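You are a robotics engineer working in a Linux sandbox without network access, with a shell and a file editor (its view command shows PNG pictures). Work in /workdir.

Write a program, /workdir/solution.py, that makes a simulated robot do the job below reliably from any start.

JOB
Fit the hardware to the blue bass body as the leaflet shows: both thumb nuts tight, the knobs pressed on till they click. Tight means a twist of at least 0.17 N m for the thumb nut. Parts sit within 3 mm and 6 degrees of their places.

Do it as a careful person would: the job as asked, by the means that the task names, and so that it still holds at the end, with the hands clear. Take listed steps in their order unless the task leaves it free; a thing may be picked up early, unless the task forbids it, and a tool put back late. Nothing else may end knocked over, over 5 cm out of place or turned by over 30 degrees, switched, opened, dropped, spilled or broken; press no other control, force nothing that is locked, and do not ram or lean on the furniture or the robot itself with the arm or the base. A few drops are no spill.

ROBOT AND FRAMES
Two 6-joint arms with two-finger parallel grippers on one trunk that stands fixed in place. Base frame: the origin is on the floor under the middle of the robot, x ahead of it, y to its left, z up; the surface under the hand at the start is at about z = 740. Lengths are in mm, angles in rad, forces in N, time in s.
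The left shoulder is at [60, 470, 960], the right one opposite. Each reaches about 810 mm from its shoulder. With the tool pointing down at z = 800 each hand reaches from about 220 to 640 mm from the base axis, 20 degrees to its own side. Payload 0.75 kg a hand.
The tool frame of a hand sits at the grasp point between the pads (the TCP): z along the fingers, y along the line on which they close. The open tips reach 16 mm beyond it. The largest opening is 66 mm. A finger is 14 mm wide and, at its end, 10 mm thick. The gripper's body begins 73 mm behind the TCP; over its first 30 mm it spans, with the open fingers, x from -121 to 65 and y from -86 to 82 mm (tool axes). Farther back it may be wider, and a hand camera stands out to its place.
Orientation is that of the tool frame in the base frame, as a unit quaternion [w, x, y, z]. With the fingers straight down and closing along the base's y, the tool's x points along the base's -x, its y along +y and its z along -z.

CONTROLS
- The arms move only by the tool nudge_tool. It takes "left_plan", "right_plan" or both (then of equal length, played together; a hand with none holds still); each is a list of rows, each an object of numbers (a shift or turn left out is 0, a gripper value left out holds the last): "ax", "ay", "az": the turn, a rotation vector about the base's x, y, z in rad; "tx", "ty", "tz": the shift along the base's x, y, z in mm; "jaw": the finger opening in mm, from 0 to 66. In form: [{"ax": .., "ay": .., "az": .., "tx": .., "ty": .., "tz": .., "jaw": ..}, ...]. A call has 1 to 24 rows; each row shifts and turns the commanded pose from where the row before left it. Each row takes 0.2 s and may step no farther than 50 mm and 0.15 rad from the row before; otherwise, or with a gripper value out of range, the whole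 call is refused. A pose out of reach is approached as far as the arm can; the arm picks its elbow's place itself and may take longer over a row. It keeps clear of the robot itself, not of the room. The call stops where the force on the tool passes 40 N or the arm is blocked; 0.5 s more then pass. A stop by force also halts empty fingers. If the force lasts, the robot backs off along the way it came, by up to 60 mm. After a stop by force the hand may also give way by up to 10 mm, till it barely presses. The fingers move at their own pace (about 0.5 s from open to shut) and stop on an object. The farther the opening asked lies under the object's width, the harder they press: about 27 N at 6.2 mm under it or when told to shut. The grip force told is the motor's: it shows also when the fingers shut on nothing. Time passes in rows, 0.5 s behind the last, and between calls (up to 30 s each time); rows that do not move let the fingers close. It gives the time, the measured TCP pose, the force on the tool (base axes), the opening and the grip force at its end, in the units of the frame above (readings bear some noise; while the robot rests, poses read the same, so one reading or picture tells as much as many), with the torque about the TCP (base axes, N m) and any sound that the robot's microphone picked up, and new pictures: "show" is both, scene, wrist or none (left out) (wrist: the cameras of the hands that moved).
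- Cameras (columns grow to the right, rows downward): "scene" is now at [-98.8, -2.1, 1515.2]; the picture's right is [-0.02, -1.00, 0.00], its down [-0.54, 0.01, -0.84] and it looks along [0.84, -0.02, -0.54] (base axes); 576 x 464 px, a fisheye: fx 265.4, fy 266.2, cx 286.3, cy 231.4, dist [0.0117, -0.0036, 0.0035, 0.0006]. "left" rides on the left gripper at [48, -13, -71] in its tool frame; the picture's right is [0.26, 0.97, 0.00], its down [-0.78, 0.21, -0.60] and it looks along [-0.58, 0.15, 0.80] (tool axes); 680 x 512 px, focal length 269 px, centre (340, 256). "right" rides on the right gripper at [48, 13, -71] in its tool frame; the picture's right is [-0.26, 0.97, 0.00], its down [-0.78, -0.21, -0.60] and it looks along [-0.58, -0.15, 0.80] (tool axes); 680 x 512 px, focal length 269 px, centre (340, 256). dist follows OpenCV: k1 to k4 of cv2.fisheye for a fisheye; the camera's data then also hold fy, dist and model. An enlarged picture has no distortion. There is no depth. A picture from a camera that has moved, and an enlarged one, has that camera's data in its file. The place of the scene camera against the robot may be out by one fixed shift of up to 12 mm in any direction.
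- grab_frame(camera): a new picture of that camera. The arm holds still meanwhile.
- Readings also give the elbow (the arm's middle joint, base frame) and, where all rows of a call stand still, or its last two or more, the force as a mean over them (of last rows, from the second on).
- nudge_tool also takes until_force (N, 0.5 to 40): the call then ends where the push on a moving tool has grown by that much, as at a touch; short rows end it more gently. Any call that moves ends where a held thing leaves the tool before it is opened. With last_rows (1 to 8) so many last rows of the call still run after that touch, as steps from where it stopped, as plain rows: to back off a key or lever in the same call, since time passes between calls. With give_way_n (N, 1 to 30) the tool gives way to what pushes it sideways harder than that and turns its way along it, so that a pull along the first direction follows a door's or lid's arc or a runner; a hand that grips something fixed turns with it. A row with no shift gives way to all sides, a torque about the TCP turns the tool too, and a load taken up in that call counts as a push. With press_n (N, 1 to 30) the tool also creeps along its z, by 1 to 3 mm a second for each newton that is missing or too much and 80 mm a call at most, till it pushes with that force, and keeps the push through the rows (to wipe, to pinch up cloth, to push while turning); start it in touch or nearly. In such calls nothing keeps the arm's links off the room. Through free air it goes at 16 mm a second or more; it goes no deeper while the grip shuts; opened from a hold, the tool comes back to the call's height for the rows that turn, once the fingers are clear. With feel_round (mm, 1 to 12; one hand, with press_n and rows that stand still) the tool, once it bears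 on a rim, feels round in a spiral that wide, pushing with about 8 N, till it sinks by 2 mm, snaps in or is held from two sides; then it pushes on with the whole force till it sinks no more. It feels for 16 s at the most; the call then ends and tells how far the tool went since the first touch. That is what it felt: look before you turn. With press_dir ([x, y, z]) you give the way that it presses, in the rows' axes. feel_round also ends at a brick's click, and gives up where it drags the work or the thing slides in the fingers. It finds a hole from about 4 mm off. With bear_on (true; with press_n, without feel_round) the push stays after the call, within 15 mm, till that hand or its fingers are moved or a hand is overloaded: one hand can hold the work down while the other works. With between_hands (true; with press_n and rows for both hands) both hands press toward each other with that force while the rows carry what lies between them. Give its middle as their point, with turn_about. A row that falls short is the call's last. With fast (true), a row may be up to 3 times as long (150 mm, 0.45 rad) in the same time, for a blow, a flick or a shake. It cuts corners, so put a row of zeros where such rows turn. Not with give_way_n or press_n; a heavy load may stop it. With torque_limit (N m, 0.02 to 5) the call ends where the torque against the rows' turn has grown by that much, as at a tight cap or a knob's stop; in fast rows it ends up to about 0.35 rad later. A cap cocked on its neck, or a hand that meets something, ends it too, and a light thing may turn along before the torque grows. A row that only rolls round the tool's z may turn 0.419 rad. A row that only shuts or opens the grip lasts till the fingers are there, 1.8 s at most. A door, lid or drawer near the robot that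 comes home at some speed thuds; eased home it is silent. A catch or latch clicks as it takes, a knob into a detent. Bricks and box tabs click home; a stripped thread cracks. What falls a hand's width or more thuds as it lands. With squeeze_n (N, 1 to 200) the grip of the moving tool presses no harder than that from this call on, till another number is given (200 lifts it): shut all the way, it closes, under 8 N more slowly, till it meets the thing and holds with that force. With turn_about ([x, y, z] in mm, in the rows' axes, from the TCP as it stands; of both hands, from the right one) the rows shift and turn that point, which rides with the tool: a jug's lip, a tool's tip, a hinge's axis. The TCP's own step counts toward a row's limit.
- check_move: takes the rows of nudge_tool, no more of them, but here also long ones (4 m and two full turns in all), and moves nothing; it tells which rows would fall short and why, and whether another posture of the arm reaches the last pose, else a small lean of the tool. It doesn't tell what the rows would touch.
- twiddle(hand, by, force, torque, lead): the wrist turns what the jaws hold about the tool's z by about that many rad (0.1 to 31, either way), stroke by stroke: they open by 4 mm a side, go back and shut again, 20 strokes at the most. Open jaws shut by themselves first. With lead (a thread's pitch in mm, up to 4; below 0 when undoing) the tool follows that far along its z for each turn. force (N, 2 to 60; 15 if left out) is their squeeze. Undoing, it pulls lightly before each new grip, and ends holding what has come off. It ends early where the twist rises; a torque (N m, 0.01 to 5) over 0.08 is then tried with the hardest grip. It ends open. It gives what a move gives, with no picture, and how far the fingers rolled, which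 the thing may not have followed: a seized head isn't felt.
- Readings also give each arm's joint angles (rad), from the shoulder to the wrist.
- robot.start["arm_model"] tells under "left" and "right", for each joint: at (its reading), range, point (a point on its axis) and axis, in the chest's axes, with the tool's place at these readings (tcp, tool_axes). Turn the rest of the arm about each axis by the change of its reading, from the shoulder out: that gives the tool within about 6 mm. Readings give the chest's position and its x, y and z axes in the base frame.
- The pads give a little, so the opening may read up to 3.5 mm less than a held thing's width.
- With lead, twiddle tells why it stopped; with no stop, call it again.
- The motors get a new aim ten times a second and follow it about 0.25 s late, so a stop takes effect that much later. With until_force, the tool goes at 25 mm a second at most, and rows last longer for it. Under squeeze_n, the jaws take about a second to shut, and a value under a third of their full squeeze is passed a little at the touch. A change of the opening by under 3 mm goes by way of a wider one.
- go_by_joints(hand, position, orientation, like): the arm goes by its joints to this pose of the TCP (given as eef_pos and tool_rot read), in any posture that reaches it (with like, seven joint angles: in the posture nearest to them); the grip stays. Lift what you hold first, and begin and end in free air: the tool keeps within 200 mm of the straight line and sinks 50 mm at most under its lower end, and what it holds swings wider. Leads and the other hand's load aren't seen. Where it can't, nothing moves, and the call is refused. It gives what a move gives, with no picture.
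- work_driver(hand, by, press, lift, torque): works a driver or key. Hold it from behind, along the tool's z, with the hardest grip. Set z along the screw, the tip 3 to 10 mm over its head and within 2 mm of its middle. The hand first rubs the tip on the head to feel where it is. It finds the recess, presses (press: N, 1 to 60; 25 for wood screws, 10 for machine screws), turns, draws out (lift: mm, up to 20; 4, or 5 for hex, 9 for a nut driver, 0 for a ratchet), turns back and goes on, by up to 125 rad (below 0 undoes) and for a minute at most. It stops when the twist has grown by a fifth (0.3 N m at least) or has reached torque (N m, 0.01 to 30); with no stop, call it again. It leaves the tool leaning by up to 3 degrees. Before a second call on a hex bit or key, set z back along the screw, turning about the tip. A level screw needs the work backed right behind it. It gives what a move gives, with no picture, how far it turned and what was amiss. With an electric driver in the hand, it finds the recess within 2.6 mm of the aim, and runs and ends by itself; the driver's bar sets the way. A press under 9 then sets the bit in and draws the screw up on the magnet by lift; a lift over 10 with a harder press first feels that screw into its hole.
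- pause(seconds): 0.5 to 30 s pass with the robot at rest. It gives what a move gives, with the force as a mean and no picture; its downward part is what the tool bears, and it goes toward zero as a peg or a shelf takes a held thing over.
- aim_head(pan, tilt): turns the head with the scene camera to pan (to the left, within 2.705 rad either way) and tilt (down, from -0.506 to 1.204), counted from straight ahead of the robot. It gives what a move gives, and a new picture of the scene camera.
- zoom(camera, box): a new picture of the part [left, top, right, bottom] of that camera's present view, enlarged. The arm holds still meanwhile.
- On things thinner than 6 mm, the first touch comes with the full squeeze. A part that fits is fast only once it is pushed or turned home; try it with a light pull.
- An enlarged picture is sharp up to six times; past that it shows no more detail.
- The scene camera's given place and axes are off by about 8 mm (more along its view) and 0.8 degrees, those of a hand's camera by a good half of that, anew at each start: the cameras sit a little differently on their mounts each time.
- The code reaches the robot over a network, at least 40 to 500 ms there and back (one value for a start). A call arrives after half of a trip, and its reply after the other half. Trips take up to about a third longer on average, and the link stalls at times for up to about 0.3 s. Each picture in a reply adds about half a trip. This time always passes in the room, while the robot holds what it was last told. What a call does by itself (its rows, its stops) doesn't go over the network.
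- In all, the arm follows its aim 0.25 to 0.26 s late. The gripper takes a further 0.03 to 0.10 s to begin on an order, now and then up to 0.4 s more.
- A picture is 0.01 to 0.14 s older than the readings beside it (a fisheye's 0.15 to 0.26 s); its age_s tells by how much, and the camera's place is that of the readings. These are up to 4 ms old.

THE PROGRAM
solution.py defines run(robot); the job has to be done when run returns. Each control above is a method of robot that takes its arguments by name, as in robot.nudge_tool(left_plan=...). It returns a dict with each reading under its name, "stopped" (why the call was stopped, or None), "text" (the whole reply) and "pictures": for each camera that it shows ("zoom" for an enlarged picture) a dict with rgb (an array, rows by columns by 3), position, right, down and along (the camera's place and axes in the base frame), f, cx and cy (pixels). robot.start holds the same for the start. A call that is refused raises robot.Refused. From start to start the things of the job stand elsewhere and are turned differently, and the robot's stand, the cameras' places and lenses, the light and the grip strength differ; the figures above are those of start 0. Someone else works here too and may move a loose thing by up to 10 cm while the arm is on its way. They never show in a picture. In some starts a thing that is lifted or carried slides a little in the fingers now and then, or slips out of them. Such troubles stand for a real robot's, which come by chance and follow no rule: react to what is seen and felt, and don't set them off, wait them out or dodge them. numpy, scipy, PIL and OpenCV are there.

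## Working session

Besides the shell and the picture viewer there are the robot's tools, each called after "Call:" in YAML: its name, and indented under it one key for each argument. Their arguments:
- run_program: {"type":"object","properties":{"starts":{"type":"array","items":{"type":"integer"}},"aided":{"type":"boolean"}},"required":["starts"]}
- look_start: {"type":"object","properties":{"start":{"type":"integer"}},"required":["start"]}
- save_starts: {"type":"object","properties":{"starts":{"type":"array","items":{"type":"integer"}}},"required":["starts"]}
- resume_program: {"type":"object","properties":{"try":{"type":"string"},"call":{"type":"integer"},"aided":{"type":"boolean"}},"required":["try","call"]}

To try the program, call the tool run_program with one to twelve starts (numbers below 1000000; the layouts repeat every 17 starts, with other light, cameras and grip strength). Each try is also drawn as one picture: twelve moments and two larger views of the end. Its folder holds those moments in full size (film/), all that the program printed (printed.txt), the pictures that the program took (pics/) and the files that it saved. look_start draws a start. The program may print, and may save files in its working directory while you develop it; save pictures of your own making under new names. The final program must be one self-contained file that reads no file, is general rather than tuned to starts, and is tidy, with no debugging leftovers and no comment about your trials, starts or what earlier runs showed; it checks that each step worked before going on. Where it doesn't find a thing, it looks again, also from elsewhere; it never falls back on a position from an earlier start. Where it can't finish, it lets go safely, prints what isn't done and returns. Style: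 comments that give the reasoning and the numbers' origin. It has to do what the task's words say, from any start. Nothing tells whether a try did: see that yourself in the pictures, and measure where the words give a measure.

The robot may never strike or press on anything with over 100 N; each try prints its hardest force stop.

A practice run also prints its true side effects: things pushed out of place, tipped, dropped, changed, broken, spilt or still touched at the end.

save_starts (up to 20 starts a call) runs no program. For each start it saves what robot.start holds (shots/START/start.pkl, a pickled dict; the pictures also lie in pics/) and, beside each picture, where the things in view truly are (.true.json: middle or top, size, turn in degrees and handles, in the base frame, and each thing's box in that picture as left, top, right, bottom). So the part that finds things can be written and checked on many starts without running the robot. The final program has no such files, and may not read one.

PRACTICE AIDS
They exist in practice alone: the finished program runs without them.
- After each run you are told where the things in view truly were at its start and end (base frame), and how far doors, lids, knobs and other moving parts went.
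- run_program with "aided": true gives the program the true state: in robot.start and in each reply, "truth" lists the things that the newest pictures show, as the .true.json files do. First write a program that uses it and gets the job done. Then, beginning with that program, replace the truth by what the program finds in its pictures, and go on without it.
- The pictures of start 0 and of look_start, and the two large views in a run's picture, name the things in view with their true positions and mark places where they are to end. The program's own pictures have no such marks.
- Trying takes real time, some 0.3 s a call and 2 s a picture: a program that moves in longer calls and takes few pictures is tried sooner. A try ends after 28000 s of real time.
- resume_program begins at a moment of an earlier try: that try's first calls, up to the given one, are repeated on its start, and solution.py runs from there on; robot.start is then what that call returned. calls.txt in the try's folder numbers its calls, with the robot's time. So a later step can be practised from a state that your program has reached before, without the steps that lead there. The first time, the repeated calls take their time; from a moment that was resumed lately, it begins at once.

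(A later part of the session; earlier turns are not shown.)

```bash
cd /workdir && cat src/70_plan.py src/80_job.py
```

```text
# ---------------------------------------------------------------------------
# Planning grips and routes
# ---------------------------------------------------------------------------

HOVER = 55.0  # from this high over a grip the camera sees the part clear of the fingers
RANDOM = np.random.default_rng(0)
GAZE = unit(np.array([-0.26, 0, 1]))  # the middle of what the open fingers leave in sight (tool axes)
TILTS = np.radians([0, 10, -10, 20, -20, 24, -24, 27, -27, 30, -30, 33, -35, 36, 40])


def alike(kind, T):
    """The poses in which a part looks as it does at T."""
    count = kind.turns or 12
    return [T @ flat_pose(yaw=2 * np.pi * k / count) for k in range(count)]


class Grip:
    """The fingers come to `start`, open by `opening`, and hold the part at T, shut to `width`.
    Both are poses of the tool in the part's frame; they differ if the fingers come askew and
    turn the part square to them. The lowest corner of their tips is level with `point`.
    A part that lies at `lying` when it is taken is set down at `landing`."""

    def __init__(self, point, heading, tilt, skew, width, pad=PAD[0], lying=np.eye(4), landing=np.eye(4)):
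        # The hold is 4 mm up the pads; leaning lowers a corner of their 10 mm wide tips.
        point = point + np.array([0, 0, 4 * np.cos(tilt) + 5 * abs(np.sin(tilt))])
        self.T, self.start = (inverse(lying) @ pose(point - axes @ (pad, 0, TIP - 4), axes)
                              for axes in (tool_axes(heading, tilt), tool_axes(heading + skew, tilt)))
        self.point, self.landing = apply(inverse(lying), point), landing
        self.width, self.tilt, self.skew = width, tilt, skew
        self.span = (width + 14 * abs(np.sin(skew))) / np.cos(skew)
        self.opening = min(OPEN, self.span + 12)
        self.cost = 5 * abs(tilt) + 6 * abs(skew)


@functools.cache
def grips(kind, final):
    """The ways to hold an upright part. A final grip is the one that fits it, so it is nearly
    upright and leaves room for the seat's rim; for a nut it is on the axis of the wrist's roll."""
    rounds = np.radians(np.arange(0, 360, 15))
    if final and kind is NUT:
        return [Grip(kind.hold, heading, 0, 0, kind.width, pad=0.3) for heading in rounds]
    hold = kind.hold if final or kind is PLATE else np.minimum(kind.hold, (99, 99, 5.5))
    found = []
    for across in (0, 1) if kind.turns and not final else [kind.across]:
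        width, length = kind.size[across], kind.size[1 - across]
        headings = np.pi / 2 * (1 - across) + np.array([0, np.pi]) if kind.turns else rounds
        # Beyond the diagonal, the fingers would turn the part the wrong way.
        skews = [s for s in np.radians([0, 15, -15, 30, -30, 45, -45]) if abs(s) < np.arctan2(length, width) - 0.15]
        shifts = [k * min(0.3 * length, 20) * np.eye(3)[1 - across] for k in (0, 1, -1)]
        if final or not kind.turns:
            skews, shifts = [0], shifts[:1]
        if not final and kind not in (BRIDGE, PLATE):
            shifts += [shift + (0, 0, 2.5) for shift in shifts]
        for heading, tilt, skew, shift in itertools.product(headings, TILTS[:5] if final else TILTS, skews, shifts):
            grip = Grip(hold + shift, heading, tilt, skew, width)
            grip.cost += 2.5 * np.count_nonzero(shift)
            if grip.span < OPEN - 8:
                found.append(grip)
    return sorted(found, key=lambda grip: grip.cost)


@functools.cache
def righting_grips(kind, lie):
    """The ways to take a part that has fallen over, and to set it down turned so far toward
    upright that it topples the rest of the way. One on its top gets onto its side first."""
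    lying, found = kind.resting(LIES[lie]), []
    size = np.ptp(apply(lying, kind.points), axis=0)
    pivots = [unit(rotation_vector(LIES[lie][:3, :3]))]
    if lie == len(LIES) - 1:
        pivots = [(1, 0, 0), (-1, 0, 0), (0, 1, 0), (0, -1, 0)]
    for pivot, degrees, quarter, tilt in itertools.product(pivots, (85, 72, 60), range(4), TILTS):
        landing = kind.resting(pose(axes=rotation(-np.radians(degrees) * np.array(pivot))) @ lying)
        landing = flat_pose(*kind.middle[:2]) @ landing
        for height in (size[2] / 2 - 5, size[2] - 9):
            grip = Grip((0, 0, height), quarter * np.pi / 2, tilt, 0, size[1 - quarter % 2], lying=lying, landing=landing)
            grip.cost += (85 - degrees) / 8
            lowest = [apply(landing @ grip.T, points)[:, 2].min() for points in (HAND, finger_points(grip.opening))]
            if grip.span < OPEN - 4 and lowest[0] > 8 and lowest[1] > 0.5:
                found.append(grip)
    return sorted(found, key=lambda grip: grip.cost)


class Planner:
    """`whim` is added at random to the grips' costs, so that a new attempt goes another way."""

    def __init__(self, bench, body, obstacles, whim):
        self.bench, self.body, self.obstacles, self.whim = bench, body, obstacles, whim

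    def strain(self, arm, T, jaw):
        """The cost of working at T: infinite if it can't be done, else growing with a lack of
        room and with an elbow that is nearly straight or a wrist near its end."""
        if not arm.may_reach(T):
            return np.inf
        hand = self.obstacles.around(apply(T, HAND))
        fingers = self.obstacles.beside(apply(T, finger_points(jaw)))
        q = arm.joints_for(T) if hand > 3 and fingers > 1 else None
        if q is None or arm.joints_for(raised(T, HOVER), q) is None:
            return np.inf
        return max(0, 22 - hand) / 3 + max(0, 8 - fingers) / 1.5 + 5 * max(0, 0.9 - q[2]) + 2 * max(0, abs(q[5]) - 2.2)

    def picks(self, arm, P, rated):
        """The best of some grips on a part at P. Both lists hold cost and grip, the best first."""
        found = []
        for cost, grip in rated:
            if len(found) >= 16 and cost > found[0][0] + 3:
                break
            cost += self.strain(arm, P @ grip.start, grip.opening) + self.whim * RANDOM.random()
            if cost < np.inf:
                found = sorted(found + [(cost, grip)], key=lambda pick: pick[0])
        return found[:16]

    def placing(self, arm, kind, grip, goal, held=None):
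        """The cost of bringing a part to the goal in this grip, and the turn that suits best.
        `held` is the part's pose in the hand, where that has been seen."""
        tool = grip.landing @ (grip.T if held is None else inverse(held))
        options = [(self.strain(arm, T @ tool, grip.width + 2), T) for T in alike(kind, goal)]
        return min(options, key=lambda option: option[0])

    def fitting_grips(self, arm, kind, goal):
        """The final grips that can bring a part to its goal, with their costs, the best first."""
        known, rated = {}, []
        for grip in grips(kind, True):
            key = grip if kind.turns else grip.tilt
            if key not in known:
                known[key] = self.placing(arm, kind, grip, goal)[0]
            rated.append((grip.cost + known[key], grip))
        return sorted((pair for pair in rated if pair[0] < np.inf), key=lambda pair: pair[0])

    def free_places(self, kind, arms):
        """Poses for a part on the bare bench or on the body's flat face, those first that have
        most room and that the arms reach with most ease."""
        grid, obstacles = self.bench.grid, self.obstacles
        face = grid.distance(~grid.polygon(apply(self.body, BODY_OUTLINE), False)) > 14
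        for pocket in POCKETS + [NECK_POCKET]:
            face &= ~grid.polygon(apply(self.body, pocket_corners(pocket, 6)))
        ease = np.max([abs(np.linalg.norm(grid.xy - arm.shoulder[:2], axis=2) - 400) for arm in arms], 0)
        spots = []
        for flat, z in ((self.bench.inland > 20, self.bench.level), (face, self.body[2, 3])):
            room = np.minimum(grid.distance(~flat) + 20, obstacles.distances[..., np.searchsorted(obstacles.levels, z + 1)])
            score = np.where(flat & (room > 20) & (ease < 250), ease - 2 * np.minimum(room, 60), np.inf)[::10, ::10]
            spots += [(value, xy, z, flat) for value, xy in zip(score.ravel(), grid.xy[::10, ::10].reshape(-1, 2))
                      if value < np.inf]
        for _, xy, z, flat in sorted(spots, key=lambda spot: spot[0] + 10 * self.whim * RANDOM.random()):
            for degrees in range(0, 360 // kind.turns, 20) if kind.turns else [0]:
                T = flat_pose(*xy, z, np.radians(degrees)) @ kind.resting(np.eye(4))
                under = apply(T, kind.points[kind.points[:, 2] == 0])
                if flat[grid.index(under)].all() and obstacles.beside(under) > 14:
                    yield T

    def relay(self, arm, kind, picks, fitter, fitting):
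        """The cost, grip and place of the best way to set a part down where the fitting arm
        can take it in one of the fitting grips."""
        best, count = (np.inf, None, None), 0
        for place in itertools.islice(self.free_places(kind, (arm, fitter)), 600 if picks else 0):
            onward = self.picks(fitter, place, fitting[:24])
            for cost, grip in picks if onward else ():
                if cost + onward[0][0] < best[0]:
                    placing, end = self.placing(arm, kind, grip, place)
                    best = min(best, (cost + placing + onward[0][0], grip, end), key=lambda option: option[0])
            count += best[0] < np.inf
            if count > (40 if kind.turns else 3):
                break
        return best

    def viewpoints(self, arm, target, distance):
        """Poses of the tool from which its camera looks at the target: the steepest first, and
        from farther off where there is no room."""
        bearing = np.arctan2(*(target - arm.shoulder)[1::-1])
        points = np.vstack([HAND, finger_points(OPEN)])
        for stretch, tilt, turn in corners((1, 1.3, 1.7), (0, 20, -20, 35, 50), (0, 45, -45, 90, -90, 135, -135)):
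            axes = tool_axes(bearing + np.radians(turn), np.radians(tilt))
            T = pose(target - axes @ (GAZE * distance * stretch + arm.mount[:3, 3]), axes)
            if self.obstacles.around(apply(T, points)) > 25 and arm.joints_for(T) is not None:
                yield T

    def route(self, arm, goal, points):
        """Joint angles that lead to the goal with room round the given points of the tool's
        frame: by as low a way as there is, drawn in toward the robot if need be."""
        end = arm.joints_for(goal, easy=False)
        if end is None:
            raise Trouble("a pose is out of reach")
        home = np.array([340.0, 0.6 * arm.shoulder[1]])
        for room, inward, level in corners((20, 6), (0, 0.35, 0.8), (0, 70, 100, 130, 170, 220, 280, 340)):
            legs = []
            for T, q in ((arm.tool(), arm.q), (goal, end)):
                rise = max(0, self.bench.level + level - T[2, 3])
                ways = [raised(T, z) for z in np.linspace(0, rise, int(rise / 60) + 2)[1:]]
                ways += [flat_pose(*inward * (home - T[:2, 3])) @ ways[-1]] * int(inward > 0)
                legs.append([arm.joints_for(way, q, easy=False) for way in ways if not np.allclose(way, T, atol=2)])
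            path = legs[0] + legs[1][::-1] + [end]
            if all(q is not None for q in path) and self.clear(arm, path, points, room):
                return path
        raise Trouble("no clear route")

    def clear(self, arm, path, points, room):
        """Whether a path keeps this room. Right over a cramped end, it need keep no more than is there."""
        ends = [apply(arm.tool(q), points) for q in (arm.q, path[-1])]
        gaps = [self.obstacles.around(end) - 3 for end in ends]
        for a, b in zip([arm.q] + path, path):
            for q in np.linspace(a, b, int((abs(b - a) / (1, 1, 1, 2, 2, 4)).max() / 0.025) + 2)[1:]:
                now = apply(arm.tool(q), points)
                needed = min(gap + 0.2 * abs(now - end)[:, :2].max() for gap, end in zip(gaps, ends))
                if self.obstacles.around(now) < min(room, needed):
                    return False
        return True


# ---------------------------------------------------------------------------
# Getting to know the bench, and finding the parts on it
# ---------------------------------------------------------------------------

class Part:
    """A part that lies about at T or, once it has an arm and a grip, lies at T in that hand."""

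    def __init__(self, kind, T):
        self.kind, self.T = kind, T
        self.arm = self.grip = None

    def points(self):
        return apply(self.T, self.kind.points)

    def middle(self):
        return apply(self.T, self.kind.middle)


class Workshop:
    """What is known of the bench, the body and the parts, and the ways to look at them."""

    # Poses for the survey: x, distance from the middle line, heading toward the arm's own
    # side, tilt. They keep the hand between the shoulders, where no wall can stand, and well
    # above all that stands on the bench. The last is where the arm waits.
    SURVEY = [(300, 110, 0, -10), (440, 130, -20, 5), (530, 260, -30, 5), (530, 420, 0, 0),
              (430, 440, 90, -10), (400, 440, -90, -15), (310, 400, 0, -10)]
    SURVEY_HEIGHT = 280.0

    def __init__(self, robot):
        self.rig = Rig(robot)
        self.seats, self.loose, self.held = leaflet(), [], None
        self.body = self.bench = self.planner = None
        self.whim = 0.0

    def waiting_pose(self, arm, station=-1):
        x, y, heading, tilt = self.SURVEY[station]
        side = np.sign(arm.shoulder[1])
        return pose((x, side * y, BENCH + self.SURVEY_HEIGHT), tool_axes(side * np.radians(heading), np.radians(tilt)))

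    def park(self, arm):
        if self.planner is None:
            self.rig.follow(arm, [arm.joints_for(self.waiting_pose(arm))], OPEN)
        elif np.linalg.norm(arm.tool()[:3, 3] - self.waiting_pose(arm)[:3, 3]) > 40:
            self.travel(arm, self.waiting_pose(arm))

    def survey(self, shift=(0, 0)):
        """Looks over the whole bench with both hands and maps it anew."""
        views = []
        for arm in self.rig.arms:
            self.park(arm)
        for arm in self.rig.arms:
            for station in range(len(self.SURVEY)):
                q = arm.joints_for(flat_pose(*shift) @ self.waiting_pose(arm, station), easy=False)
                if q is not None:
                    self.rig.follow(arm, [q], OPEN)
                    views.append(self.rig.look(arm))
        if self.body is None:
            self.calibrate(views)
            for view in views:
                view.camera = view.arm.tool(view.q) @ view.arm.mount
                self.rig.hide_fingers(view.arm, view)
        self.bench = Bench(views, self.body, [part.points() for part in self.loose])
        self.update()
        drawmap(self.bench)  #dev

    def calibrate(self, views):
        body, agreement = find_body([view for view in views if view.arm is self.rig.right], BENCH + BODY_HEIGHT)
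        note("body", tw(body), agreement)  #dev
        if agreement < 0.3:
            raise Trouble("the body is not in sight")
        calibration, pockets = Calibration(self.rig.arms, body), Shape(marks=[pocket_edges(p) for p in POCKETS])
        for arm in self.rig.arms[::-1]:
            stations, seen, jaws = self.stations(arm, calibration.body, pockets), 0, [30, OPEN]
            while stations and (seen < 6 or jaws and seen < 12):
                # The nearest view comes first, then always the one that tells most.
                telling = [(seen > 0) * np.linalg.slogdet(calibration.uncertainty(arm, q))[1] - 6 * np.log(distance)
                           for q, distance in stations]
                q, distance = stations.pop(int(np.argmax(telling)))
                self.rig.follow(arm, [q], OPEN)
                cov = calibration.uncertainty(arm, arm.q)
                view = self.rig.look(arm, apply(calibration.body, pockets.points), 15 + 2 * np.sqrt(cov.diagonal().max()))
                fit = Fit([view], pockets, calibration.body, cov)
                note("body", len(stations), distance, fit.support, fit.count, tw(inverse(calibration.body) @ fit.T)); draw(fit, [view], "body")  #dev
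                if fit.support > 0.75 and fit.count > 100:
                    calibration.add(arm, view.q, view.camera, fit)
                    seen += 1
                if jaws and self.sight_fingers(arm, jaws[0], calibration):
                    jaws.pop(0)
            self.park(arm)
            note("offsets", np.degrees(arm.offsets), tw(inverse(arm.given_mount) @ arm.mount), calibration.body[:3, 3])  #dev
            if seen < 4 or len(jaws) > 1:
                raise Trouble("the cameras can't be calibrated")
        self.body = calibration.body

    def sight_fingers(self, arm, jaw, calibration):
        """The fingertips tell where the camera sits, if they stand out from what is behind them."""
        if jaw != OPEN:
            self.rig.set_jaw(arm, jaw)
        fingers = finger_edges(arm.width)
        view = self.rig.look(arm, apply(arm.tool(), fingers.points), 8, mask=False)
        view.camera = arm.mount
        fit = Fit([view], fingers, np.eye(4), calibration.uncertainty(arm, None))
        note("finger", fit.support, tw(fit.T)); draw(fit, [view], "finger")  #dev
        if fit.support > 0.9:
            calibration.add(arm, None, view.camera, fit)
        return fit.support > 0.9

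    def stations(self, arm, body, pockets):
        """Postures over the near side of the bench that have most of the pockets in sight."""
        view, found = View(self.rig.lenses[arm.side], arm.mount), []
        self.rig.hide_fingers(arm, view)
        points = apply(body, pockets.points[::4])
        bearing = np.arctan2(*(points.mean(0) - arm.shoulder)[1::-1])
        for swing, reach, height in corners((-0.3, 0, 0.3), (330, 440, 540), (130, 220)):
            position = np.r_[arm.shoulder[:2] + reach * np.array([np.cos(bearing + swing), np.sin(bearing + swing)]), body[2, 3] + height]
            for turn, tilt, _ in np.radians(corners((0, 45, -45, 90, -90, 140, -140), (-20, 5, 30, 45), [0])):
                T = pose(position, tool_axes(bearing + turn, tilt))
                if T[0, 3] < points[:, 0].mean() + 40 and abs(T[1, 3]) < 450 and view.shows(apply(inverse(T), points)).mean() > 0.75:
                    q = arm.joints_for(T)
                    if q is not None:
                        found.append((q, np.linalg.norm(apply(T, arm.mount[:3, 3]) - points.mean(0))))
        return found

    def fitted(self):
        return [seat for seat in self.seats if seat.part is not None]

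    def update(self, without=None):
        """Renews the planner's obstacles, leaving out the part that is to be taken."""
        parts = [(part.kind, part.T) for part in self.loose if part is not without]
        parts += [(seat.kind, self.body @ seat.part) for seat in self.fitted()]
        self.planner = Planner(self.bench, self.body, Obstacles(self.bench, self.body, parts), self.whim)

    def travel(self, arm, T):
        """Takes the hand to T, open unless it holds a part, while the other arm waits aside."""
        for other in self.rig.arms:
            if other is not arm and not np.allclose(T, self.waiting_pose(arm)):
                self.park(other)
        holding = self.held is not None and self.held.arm is arm
        points = [HAND, finger_points(arm.width if holding else OPEN)] + ([apply(self.held.T, self.held.kind.points)] if holding else [])
        self.rig.follow(arm, self.planner.route(arm, T, np.vstack(points)), None if holding else OPEN)

    def nearer_arm(self, point):
        """The right arm does the fitting, so it is preferred by 100 mm."""
        return min(self.rig.arms, key=lambda arm: np.linalg.norm(point[:2] - arm.shoulder[:2]) - 100 * (arm is self.rig.right))

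    def lacking(self):
        """The kinds of which more are still to be fitted than are known to lie about."""
        wanted, known = [seat.kind for seat in self.seats if seat.part is None], [part.kind for part in self.loose]
        return [kind for kind in dict.fromkeys(wanted) if wanted.count(kind) > known.count(kind)]

    def take_stock(self):
        """Has a close look at the spots that may be parts, the fair matches first."""
        waiting = sorted(self.bench.spots, key=lambda spot: spot.middle[1])
        for limit in (1.0, 1.8):
            for spot in list(waiting):
                if any(spot.unlike(kind) < limit for kind in self.lacking()):
                    waiting.remove(spot)
                    with contextlib.suppress(Trouble):  # what is missed here is searched for when its turn comes
                        self.inspect(spot, [kind for kind in self.lacking() if spot.unlike(kind) < 3])

    def inspect(self, spot, kinds):
        """Notes the part on a spot, if it is of one of these kinds and stands upright."""
        arm, length = self.nearer_arm(spot.middle), max(kind.size[0] for kind in kinds)
        T = next(self.planner.viewpoints(arm, spot.middle, 150 + 0.5 * length), None)
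        if T is None:
            return
        self.travel(arm, T)
        view = self.rig.look(arm, spot.middle + turned([(length / 2, 0), (length / 2, 20)]), 12)
        fits = []
        for kind in kinds:
            # The footprint of a small part tells little about its turn.
            turns = {SADDLE: range(0, 180, 30), BATTERY: (0, 25, -25, 180, 205, 155)}.get(kind, (0, 180)[:1 + (kind.turns == 1)])
            for turn in np.radians(turns):
                guess = flat_pose(*spot.middle, spot.yaw + turn) @ kind.resting(np.eye(4))
                fits.append((Fit([view], kind.shape, guess, kind.doubt(guess, 6, 1.5, 0.5, 10 if len(turns) > 2 else 5)), kind))
        fit, kind = max(fits, key=lambda pair: pair[0].support)
        note("inspect", kind.name, arm.side, "%.1f" % spot.unlike(kind), {k.name: round(max(float(f.support) for f, j in fits if j is k), 2) for k in kinds}, fit.count, tw(fit.T)); draw(fit, [view], "inspect_" + kind.name)  #dev
        if fit.support > 0.6:
            self.adopt(Part(kind, flat_pose(*fit.T[:2, 3], spot.middle[2], yaw_of(fit.T))))

    def adopt(self, part):
        self.bench.take(part.points())
        self.loose.append(part)
        self.update()

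    @staticmethod
    def convincing(fit):
        return fit.support > 0.5 and fit.count > 20

    def held_pieces(self, arm):
        return [apply(arm.tool() @ self.held.T, piece) for piece in self.held.kind.shape.pieces] if self.held else []

    def landmarks(self):
        """The body as it looks by now: its empty pockets and the parts fitted so far."""
        taken = [seat.pose()[:2, 3] for seat in self.seats if seat.filled]
        marks = [pocket_edges(pocket) for pocket in POCKETS if not any(np.allclose(xy, pocket[:2], atol=5) for xy in taken)]
        pieces, screens = [], []
        for seat in self.seats:
            if seat.part is not None and seat.kind in (PICKUP, REST):
                marks.append(moved(seat.part, seat.kind.shape.marks))
            if seat.filled:
                T = seat.pose() if seat.part is None else seat.part
                (pieces if seat.part is not None and seat.kind in (REST, PLATE) else screens).extend(
                    apply(T, piece) for piece in seat.kind.shape.pieces)
        return Shape(pieces, marks, 2.5, screens)

    def sight_body(self, arm):
        """Finds the body anew from where the hand is. That follows any shift of it, and takes
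        up what the calibration has left of the arm's errors in this posture."""
        view, landmarks = self.rig.look(arm), self.landmarks()
        for piece in self.held_pieces(arm) + [part.points() for part in self.loose]:
            view.hide(piece, 4)
        if len(landmarks.edges(view, self.body)) < 40:
            return self.body
        for cov in (spread((1.5, 1.5, 0.8), (0.25, 0.25, 0.5)), spread((8, 8, 0.8), (0.25, 0.25, 3))):
            fit = Fit([view], landmarks, self.body, cov)
            note("landmarks", fit.support, fit.count, tw(inverse(self.body) @ fit.T), "sd", deg6(np.sqrt(np.diag(fit.cov)))); draw(fit, [view], "landmarks")  #dev
            if fit.support > 0.6:
                self.body = flat_pose(*fit.T[:2, 3], self.body[2, 3], yaw_of(fit.T))
                return fit.T
        raise Trouble("the body is not where it was")

    def seat_view(self, arm, body, seat):
        """An enlarged view of a seat, in the body's frame, with the parts round it masked."""
        T = body @ seat.pose()
        view = self.rig.look(arm, apply(T, seat.kind.points), 10)
        others = [apply(body @ other.part, piece)
                  for other in self.fitted() if other is not seat for piece in other.kind.shape.pieces]
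        for piece in [piece for piece in others if piece[:, 2].max() > apply(T, seat.kind.middle)[2]] + self.held_pieces(arm):
            view.hide(piece, 2)
        view.camera = inverse(body) @ view.camera
        return view

    @staticmethod
    def fit_seated(views, kind, guess, *doubt):
        shape = Shape(kind.shape.pieces, [kind.shape.marks], kind.shape.step, floor=-guess[2, 3] - 4)
        fit = Fit(views, shape, guess, kind.doubt(guess, *doubt))
        note("seated", kind.name, fit.support, fit.count, tw(inverse(guess) @ fit.T), "sd", deg6(np.sqrt(np.diag(fit.cov)))); draw(fit, views, "seat_" + kind.name)  #dev
        return fit
```

```bash
cd /workdir && cat src/85_fetch.py src/87_fit.py src/88_tighten.py src/90_run.py
```

```text
# ---------------------------------------------------------------------------
# Fetching the parts
# ---------------------------------------------------------------------------

class Handling(Searching):
    def pick(self, arm, part, grip):
        kind, rig = part.kind, self.rig
        self.update()
        self.travel(arm, raised(part.T @ grip.start, HOVER))
        view = rig.look(arm, part.points(), 10)
        fit = Fit([view], kind.shape, part.T, kind.doubt(part.T, 4, 1.5, 0.5, 3))
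        note("hover", kind.name, fit.support, fit.count, tw(inverse(part.T) @ fit.T)); draw(fit, [view], "hover_" + kind.name)  #dev
        self.loose.remove(part)
        self.last_seen = [part.middle()]
        if not self.convincing(fit):
            raise Trouble(f"the {kind.name} is no longer where it was")
        T = fit.T @ grip.start
        rig.approach(arm, raised(T, np.ptp(part.points()[:, 2])), tolerance(2, 5, 2, 2), step=15, jaw=grip.opening)
        rig.approach(arm, T, tolerance(0.8, 1, 1, 1.2), PAD, step=5)
        note("grip at", deg6(arm.error(T, PAD)))  #dev
        rig.set_jaw(arm, 0, squeeze_n=FULL)
        note("width", arm.width, arm.grip)  #dev
        if not grip.width - 3.5 < arm.width < grip.span + 2.5:
            raise Trouble(f"the fingers missed the {kind.name}")
        # Shutting squares and centres the part between the fingers, but doesn't move it along them.
        part.arm, part.grip, part.T = arm, grip, inverse(grip.T)
        part.T[[0, 2], 3] += (inverse(arm.tool()) @ T)[[0, 2]] @ np.r_[PAD, 1] - PAD[[0, 2]]
        self.held = part
        self.update()
        rig.line(arm, raised(T, 35), 10)

    def gripping(self):
        return self.held is not None and self.held.arm.width > 0.6 * self.held.grip.width

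    def check_hold(self):
        """Sees how the part lies in the fingers now, and tells whether that could be made out.
        It may have slid along the pads, or turned about the line between them."""
        part, arm = self.held, self.held.arm
        if not self.gripping():
            raise Trouble(f"the {part.kind.name} has left the fingers")
        view = self.rig.look(arm, apply(arm.tool(), part.points()), 12)
        view.camera = arm.mount
        to_part, fits = adjoint(inverse(part.T) @ pose(PAD - (0, 0, 4))), []
        for mm, degrees in ((1.2, 1.5), (4, 9)):
            cov = to_part @ spread((mm, 0.6, mm), (degrees / 3, degrees, degrees / 3)) @ to_part.T
            fits.append(Fit([view], part.kind.shape, part.T, cov))
            note("held", part.kind.name, fits[-1].support, fits[-1].count, tw(inverse(part.T) @ fits[-1].T), arm.width); draw(fits[-1], [view], "held%d" % mm)  #dev
        fit = fits[1] if fits[1].support > fits[0].support + 0.08 else fits[0]
        if self.convincing(fit):
            part.T = fit.T
        return self.convincing(fit)

    def let_go(self):
        arm = self.held.arm
        self.rig.relax(arm)
        self.held = None
        self.rig.set_jaw(arm, min(OPEN, arm.width + 6), squeeze_n=FULL)
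        self.rig.lift(arm, 25)

    def set_down(self, place):
        part, arm = self.held, self.held.arm
        self.travel(arm, raised(place @ part.grip.landing @ inverse(part.T), 35))
        seen = self.check_hold()
        T = place @ part.grip.landing @ inverse(part.T)
        self.rig.approach(arm, raised(T, 4 if seen else 15), tolerance(2, 1.5, 1.5, 2), part.T[:3, 3])
        self.rig.line(arm, raised(T, -1.5), 2, free=False)
        note("set down", deg6(arm.error(T, part.T[:3, 3])))  #dev
        if not self.gripping():
            raise Trouble(f"the {part.kind.name} has left the fingers")
        now = arm.tool() @ part.T
        self.last_seen = [apply(now, part.kind.middle)]
        self.let_go()
        if seen and np.allclose(part.grip.landing, np.eye(4)):
            self.last_seen = []
            self.adopt(Part(part.kind, flat_pose(*now[:2, 3], place[2, 3], yaw_of(now))))

    def put_away(self):
        """Sets the held part down on a free place, so that it can be taken anew."""
        part = self.held
        for place in itertools.islice(self.planner.free_places(part.kind, (part.arm, self.rig.right)), 600):
            cost, end = self.planner.placing(part.arm, part.kind, part.grip, place, part.T)
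            if cost < 6 + self.whim:
                return self.set_down(end)
        raise Trouble(f"there is no room to set the {part.kind.name} down")

    def fetch(self, seat):
        """Gets a part for a seat into the right hand, or a step nearer to that; the nearest
        comes first, since one that has gone astray may be in the way."""
        goal = self.body @ seat.release()
        parts = [part for part in self.loose if part.kind is seat.kind]
        for part in sorted(parts, key=lambda part: np.linalg.norm(part.middle() - goal[:3, 3])):
            if self.bring(part, goal):
                return
        raise Trouble(f"there is no {seat.kind.name} that can be gripped")

    def bring(self, part, goal):
        """A part that the right hand can't take in a grip that suits its seat is first set
        down where it can. Tells whether there was a way."""
        kind, right, lie = part.kind, self.rig.right, lie_of(part.T)
        self.update(without=part)
        fitting = self.planner.fitting_grips(right, kind, goal)
        direct = [] if lie else self.planner.picks(right, part.T, fitting)
        note("direct", kind.name, tw(part.T), fitting[0][0] if fitting else None, direct[0][0] if direct else None)  #dev
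        if not direct or direct[0][0] > fitting[0][0] + 6 + self.whim:
            any_grips = [(grip.cost, grip) for grip in (righting_grips(kind, lie) if lie else grips(kind, False))]
            options = [(arm, self.planner.picks(arm, part.T, any_grips)) for arm in self.rig.arms]
            for arm, picks in sorted(options, key=lambda option: option[1][0][0] if option[1] else np.inf):
                cost, grip, place = self.planner.relay(arm, kind, picks, right, fitting)
                if cost < (direct[0][0] if direct else np.inf):
                    note("relay", arm.side, cost, picks[0][0], tw(place), "tilt", np.degrees(grip.tilt), "skew", np.degrees(grip.skew))  #dev
                    self.pick(arm, part, grip)
                    self.set_down(place)
                    return True
        if direct:
            self.pick(right, part, direct[0][1])
        return bool(direct)


# ---------------------------------------------------------------------------
# Fitting the parts
# ---------------------------------------------------------------------------

# The seats leave a part about 0.7 mm a side, so a miss is followed by tries this far off.
PECKS = np.vstack([np.zeros((1, 3)), ring(0, 0, 0, 0.8, 6)[[0, 2, 4, 1, 3, 5]], ring(0, 0, 0, 1.5, 4)])
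STROKE = 2.6  # the wrist rolls this far either way (rad); its ends are at 3.05


class Fitting(Handling):
    def offer(self, seat):
        """Holds the part over its seat, and looks at both from there; gives the part's goal."""
        arm, kind, part = self.rig.right, seat.kind, self.held
        end = self.planner.placing(arm, kind, part.grip, self.body @ seat.release())[1]
        seat.turn = seat.turn @ inverse(self.body @ seat.release()) @ end
        if kind is NUT:
            seat.turn = seat.turn @ flat_pose(yaw=arm.joints_for(end @ part.grip.T)[5] + 2.0)
        self.travel(arm, raised(self.body @ seat.pose() @ inverse(part.T), kind.entry + 32))
        body = self.sight_body(arm)
        if seat.base is not None:
            fit = self.fit_seated([self.seat_view(arm, body, seat.base)], seat.base.kind, seat.base.part, 0.6, 0.3, 0.4, 0.4)
            if self.convincing(fit):
                body = body @ fit.T @ inverse(seat.base.part)
        seen = self.check_hold()
        slip = part.T @ part.grip.T
        note("slip", apply(slip, PAD) - PAD, tw(slip)[3:])  #dev
        if not seen or abs(apply(slip, PAD) - PAD).max() > 3.5 or tilt_of(slip) > (4 if kind is NUT else 10):
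            raise Trouble(f"the {kind.name} has slid in the fingers")
        return body @ seat.pose()

    def height(self, goal):
        return (self.rig.right.tool() @ self.held.T)[2, 3] - goal[2, 3]

    def lower(self, goal, height):
        """Lowers the held part toward this height over its goal; gives the height it gets to."""
        self.rig.line(self.rig.right, raised(goal, height) @ inverse(self.held.T), 2, free=False)
        note("lowered", height, rel(self, goal))  #dev
        return self.height(goal)

    def enter(self, goal):
        """Brings the held part into the mouth of its seat; gives the height it gets to. Every joint
        that moves adds a scatter of its own, so the last bit is done by the shoulder alone, and the
        part is first lined up on the arc that this takes."""
        rig, arm, kind = self.rig, self.rig.right, self.held.kind
        point, mouth = self.held.T[:3, 3], raised(goal, kind.entry)
        arc = arm.leverage(point)[:, 1] / arm.leverage(point)[2, 1]
        T = pose(3.5 * arc[:3]) @ turn_about(mouth[:3, 3], 3.5 * arc[3:]) @ mouth @ inverse(self.held.T)
        off_arc = np.eye(6) - np.outer(arc - np.eye(6)[2], np.eye(6)[2])
        turn = min(1.0, np.degrees(0.7 / kind.size[0])) if kind.turns else 10
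        rig.approach(arm, T, tolerance(0.25, 1.2, 0.7, turn) @ off_arc, point)
        note("lined up", deg6(off_arc @ arm.error(T, point)))  #dev
        rig.follow(arm, [arm.swung(kind.entry - 4 - self.height(goal), point)], free=False, pace=0.004)
        note("dipped", rel(self, goal))  #dev
        return self.height(goal)

    def insert(self, goal):
        """Tells whether the held part goes into its seat, or comes to bear on the rim."""
        kind = self.held.kind
        bottom = kind.entry - kind.depth
        return self.enter(goal) < kind.entry - 1.5 and self.lower(goal, bottom - 2) < bottom + min(3, kind.depth / 2)

    def press_on(self, goal):
        """Pushes a knob onto its shaft, harder and harder, and tells whether it clicks."""
        clicks = self.rig.clicks
        if self.enter(goal) < KNOB.entry - 1.5:
            for lead in range(0, 20, 4):
                self.lower(goal, -lead)
                note("knob", Tap.calls[-1][2]["right_ft_force"] if len(Tap.calls) > 1 else 0, self.rig.clicks)  #dev
                if self.rig.clicks > clicks:
                    return True
        return False

    def nut_pose(self, goal, hold, roll):
        """Joint angles, with this roll of the wrist, at which the point `hold` of the upright
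        tool is at the goal."""
        arm = self.rig.right
        q = np.r_[arm.q[:5], roll]
        for _ in range(2):
            axes = tool_axes(yaw_of(arm.tool(np.r_[q[:5], roll])) + np.pi)
            q = arm.joints_for(pose(goal[:3, 3] - axes @ hold, axes), q, easy=False)
            if q is None:
                raise Trouble("the stud is out of reach")
        return q

    def roll(self, goal, hold, angle, **options):
        arm = self.rig.right
        path = [self.nut_pose(goal, hold, roll) for roll in np.linspace(arm.q[5], angle, 5)[1:]]
        return self.rig.follow(arm, path, free=False, pace=0.29, fast=True, **options)

    def start_thread(self, goal):
        """Sets a nut on its stud and gives it most of a turn; tells whether it then holds against a pull."""
        rig, arm = self.rig, self.rig.right
        self.enter(goal)
        hold = self.held.T[:3, 3]
        try:
            self.roll(raised(goal, self.height(goal) - 1.5), hold, STROKE, heavy=True)
            before = self.height(goal)
            note("first stroke", rel(self, goal))  #dev
            rig.follow(arm, [arm.swung(5, hold)], free=False, pace=0.004)
            note("pulled", rel(self, goal))  #dev
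        except Trouble:
            return True  # it may be on the thread, so it is let go and looked at, not pulled off
        return self.height(goal) < before + 2.5

    def fit(self, seat):
        arm, kind = self.rig.right, seat.kind
        way = {NUT: self.start_thread, KNOB: self.press_on}.get(kind, self.insert)
        for offset in PECKS * (0.6 if kind is NUT else 1):
            goal = pose(offset) @ self.offer(seat)
            checkpoint(self, "offered " + kind.name) if not offset.any() else None  #dev
            if way(goal):
                seat.filled, seat.fast, self.last_seen = True, kind is not NUT, []
                return self.let_go()
            self.rig.lift(arm, kind.entry + 10 - self.height(goal))
        raise Trouble(f"the {kind.name} doesn't go into its seat")

    def examine(self, seat):
        """Looks at a seat from two sides; gives the pose of the part there, or None."""
        arm, kind, views = self.rig.right, seat.kind, []
        poses = list(itertools.islice(self.planner.viewpoints(arm, apply(self.body @ seat.pose(), kind.middle), 150), 7))
        if not poses:
            raise Trouble(f"the {kind.name} can't be looked at")
        for T in max(itertools.product(poses, poses), key=lambda pair: np.linalg.norm((pair[0] - pair[1])[:3, :3] @ GAZE)):
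            self.travel(arm, T)
            views.append(self.seat_view(arm, self.sight_body(arm), seat))
        fits = [self.fit_seated(views, kind, seat.pose(), mm, mm, degrees, degrees) for mm, degrees in ((1, 1.5), (4, 6))]
        fit = fits[1] if fits[1].support > fits[0].support + 0.08 else fits[0]
        return fit.T if self.convincing(fit) else None

    def tighten(self, seat):
        rig, arm = self.rig, self.rig.right
        hold = np.array([0, 0, TIP + NUT.hold[2] + 1])
        self.travel(arm, arm.tool(self.nut_pose(raised(self.body @ seat.pose(), 45), hold, -STROKE)))
        goal = self.sight_body(arm) @ seat.pose()
        for stroke in range(9):
            rig.approach(arm, arm.tool(self.nut_pose(goal, hold, -STROKE)), tolerance(0.5, 1, 1, 10), hold, jaw=NUT.width + 8)
            r = rig.set_jaw(arm, 0, squeeze_n=8); st(self, goal, hold, r, "shut")  #dev
            try:
                for to in (0, STROKE):
                    r = self.roll(goal, hold, to, heavy=True, torque_limit=0.15)
                    st(self, goal, hold, r, "fwd")  #dev
            except Trouble:
                break
            rig.relax(arm)
            rig.set_jaw(arm, NUT.width + 8, squeeze_n=FULL)
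            self.roll(goal, hold, -STROKE)
        self.g = goal, hold
        checkpoint(self, "run down")
        snug(self, goal, hold)  #dev
        seat.fast = True
        rig.relax(arm)
        rig.set_jaw(arm, NUT.width + 8, squeeze_n=FULL)
        rig.lift(arm, 30)


# ---------------------------------------------------------------------------
# The job
# ---------------------------------------------------------------------------

class Job(Fitting):
    ATTEMPTS = 7

    def work(self):
        self.survey()
        self.take_stock()
        note("lacking", [kind.name for kind in self.lacking()]); checkpoint(self, "surveyed")  #dev
        self.assemble()

    def assemble(self):
        for seat in self.seats:
            if seat.part is None:
                self.complete(seat)
                checkpoint(self, "done " + seat.kind.name)  #dev

    def complete(self, seat):
        self.reference = []
        for attempt in range(self.ATTEMPTS):
            self.whim = min(attempt, 3)
            try:
                self.update()
                if self.held:
                    self.put_away()
                self.reference = self.reference or self.overview()
                return self.work_on(seat)
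            except Trouble as trouble:
                print(f"The {seat.kind.name}: {trouble}.")
                note("TROUBLE", trouble)  #dev
                self.back_off()
                checkpoint(self, "backed off")  #dev
        raise Trouble(f"the {seat.kind.name} could not be fitted")

    def work_on(self, seat):
        kind = seat.kind
        for _ in range(6):
            if not seat.filled and (self.last_seen or not any(part.kind is kind for part in self.loose)):
                self.search(kind)
            self.claim(seat)
            if seat.filled:
                return self.verify(seat)
            self.fetch(seat)
            if self.held:
                self.fit(seat)
        raise Trouble("it doesn't come to lie where the right hand can take it")

    def claim(self, seat):
        """A part that is found on its seat stays there; a knob only if it has clicked."""
        for part in self.loose:
            T = inverse(self.body) @ part.T
            if not seat.filled and part.kind is seat.kind and seat.holds(T) and (seat.fast or part.kind is not KNOB):
                self.loose.remove(part)
                seat.filled = True
                if seat.fast:
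                    seat.part = T
                return

    def verify(self, seat):
        T = seat.part if seat.part is not None else self.examine(seat)
        note("RESULT", seat.kind.name, None if T is None else tw(inverse(seat.pose()) @ T))  #dev
        if seat.kind is NUT and T is not None and not (seat.fast and seat.holds(T)):
            seat.fast = False
            if seat.holds(T):
                self.tighten(seat)
                T = self.examine(seat)
                note("RESULT", seat.kind.name, None if T is None else tw(inverse(seat.pose()) @ T))  #dev
        if T is None or not seat.holds(T):
            seat.filled, self.last_seen = False, [apply(self.body @ seat.pose(), seat.kind.middle)]
            raise Trouble("it isn't seen in its place")
        seat.part = T
        self.update()

    def back_off(self):
        """Gets the hands clear after a trouble, and notes where a part has been lost."""
        if self.held and not self.gripping():
            self.last_seen.insert(0, apply(self.held.arm.tool(), self.held.middle()))
            self.held = None
        for arm in self.rig.arms:
            with contextlib.suppress(Trouble):
                if arm.width < OPEN - 3 and not (self.held and self.held.arm is arm):
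                    self.rig.set_jaw(arm, min(OPEN, arm.width + 8), squeeze_n=FULL)
            with contextlib.suppress(Trouble):
                if self.body is not None and arm.tool()[2, 3] < self.body[2, 3] + 60:
                    self.rig.lift(arm, 35)

    def leave(self):
        """Sets down what is still held and takes the hands away."""
        if self.held:
            with contextlib.suppress(Trouble):
                self.put_away()
        for arm in self.rig.arms:
            with contextlib.suppress(Trouble):
                self.park(arm)


def run(robot):
    job = Job(robot)
    try:
        job.work()
    except Trouble as trouble:
        print(f"Stopped: {trouble}.")
        job.back_off()
    job.leave()
    undone = [seat.kind.name for seat in job.seats if seat.part is None]
    print("Not fitted: " + ", ".join(undone) + "." if undone else "All parts are fitted.")
```

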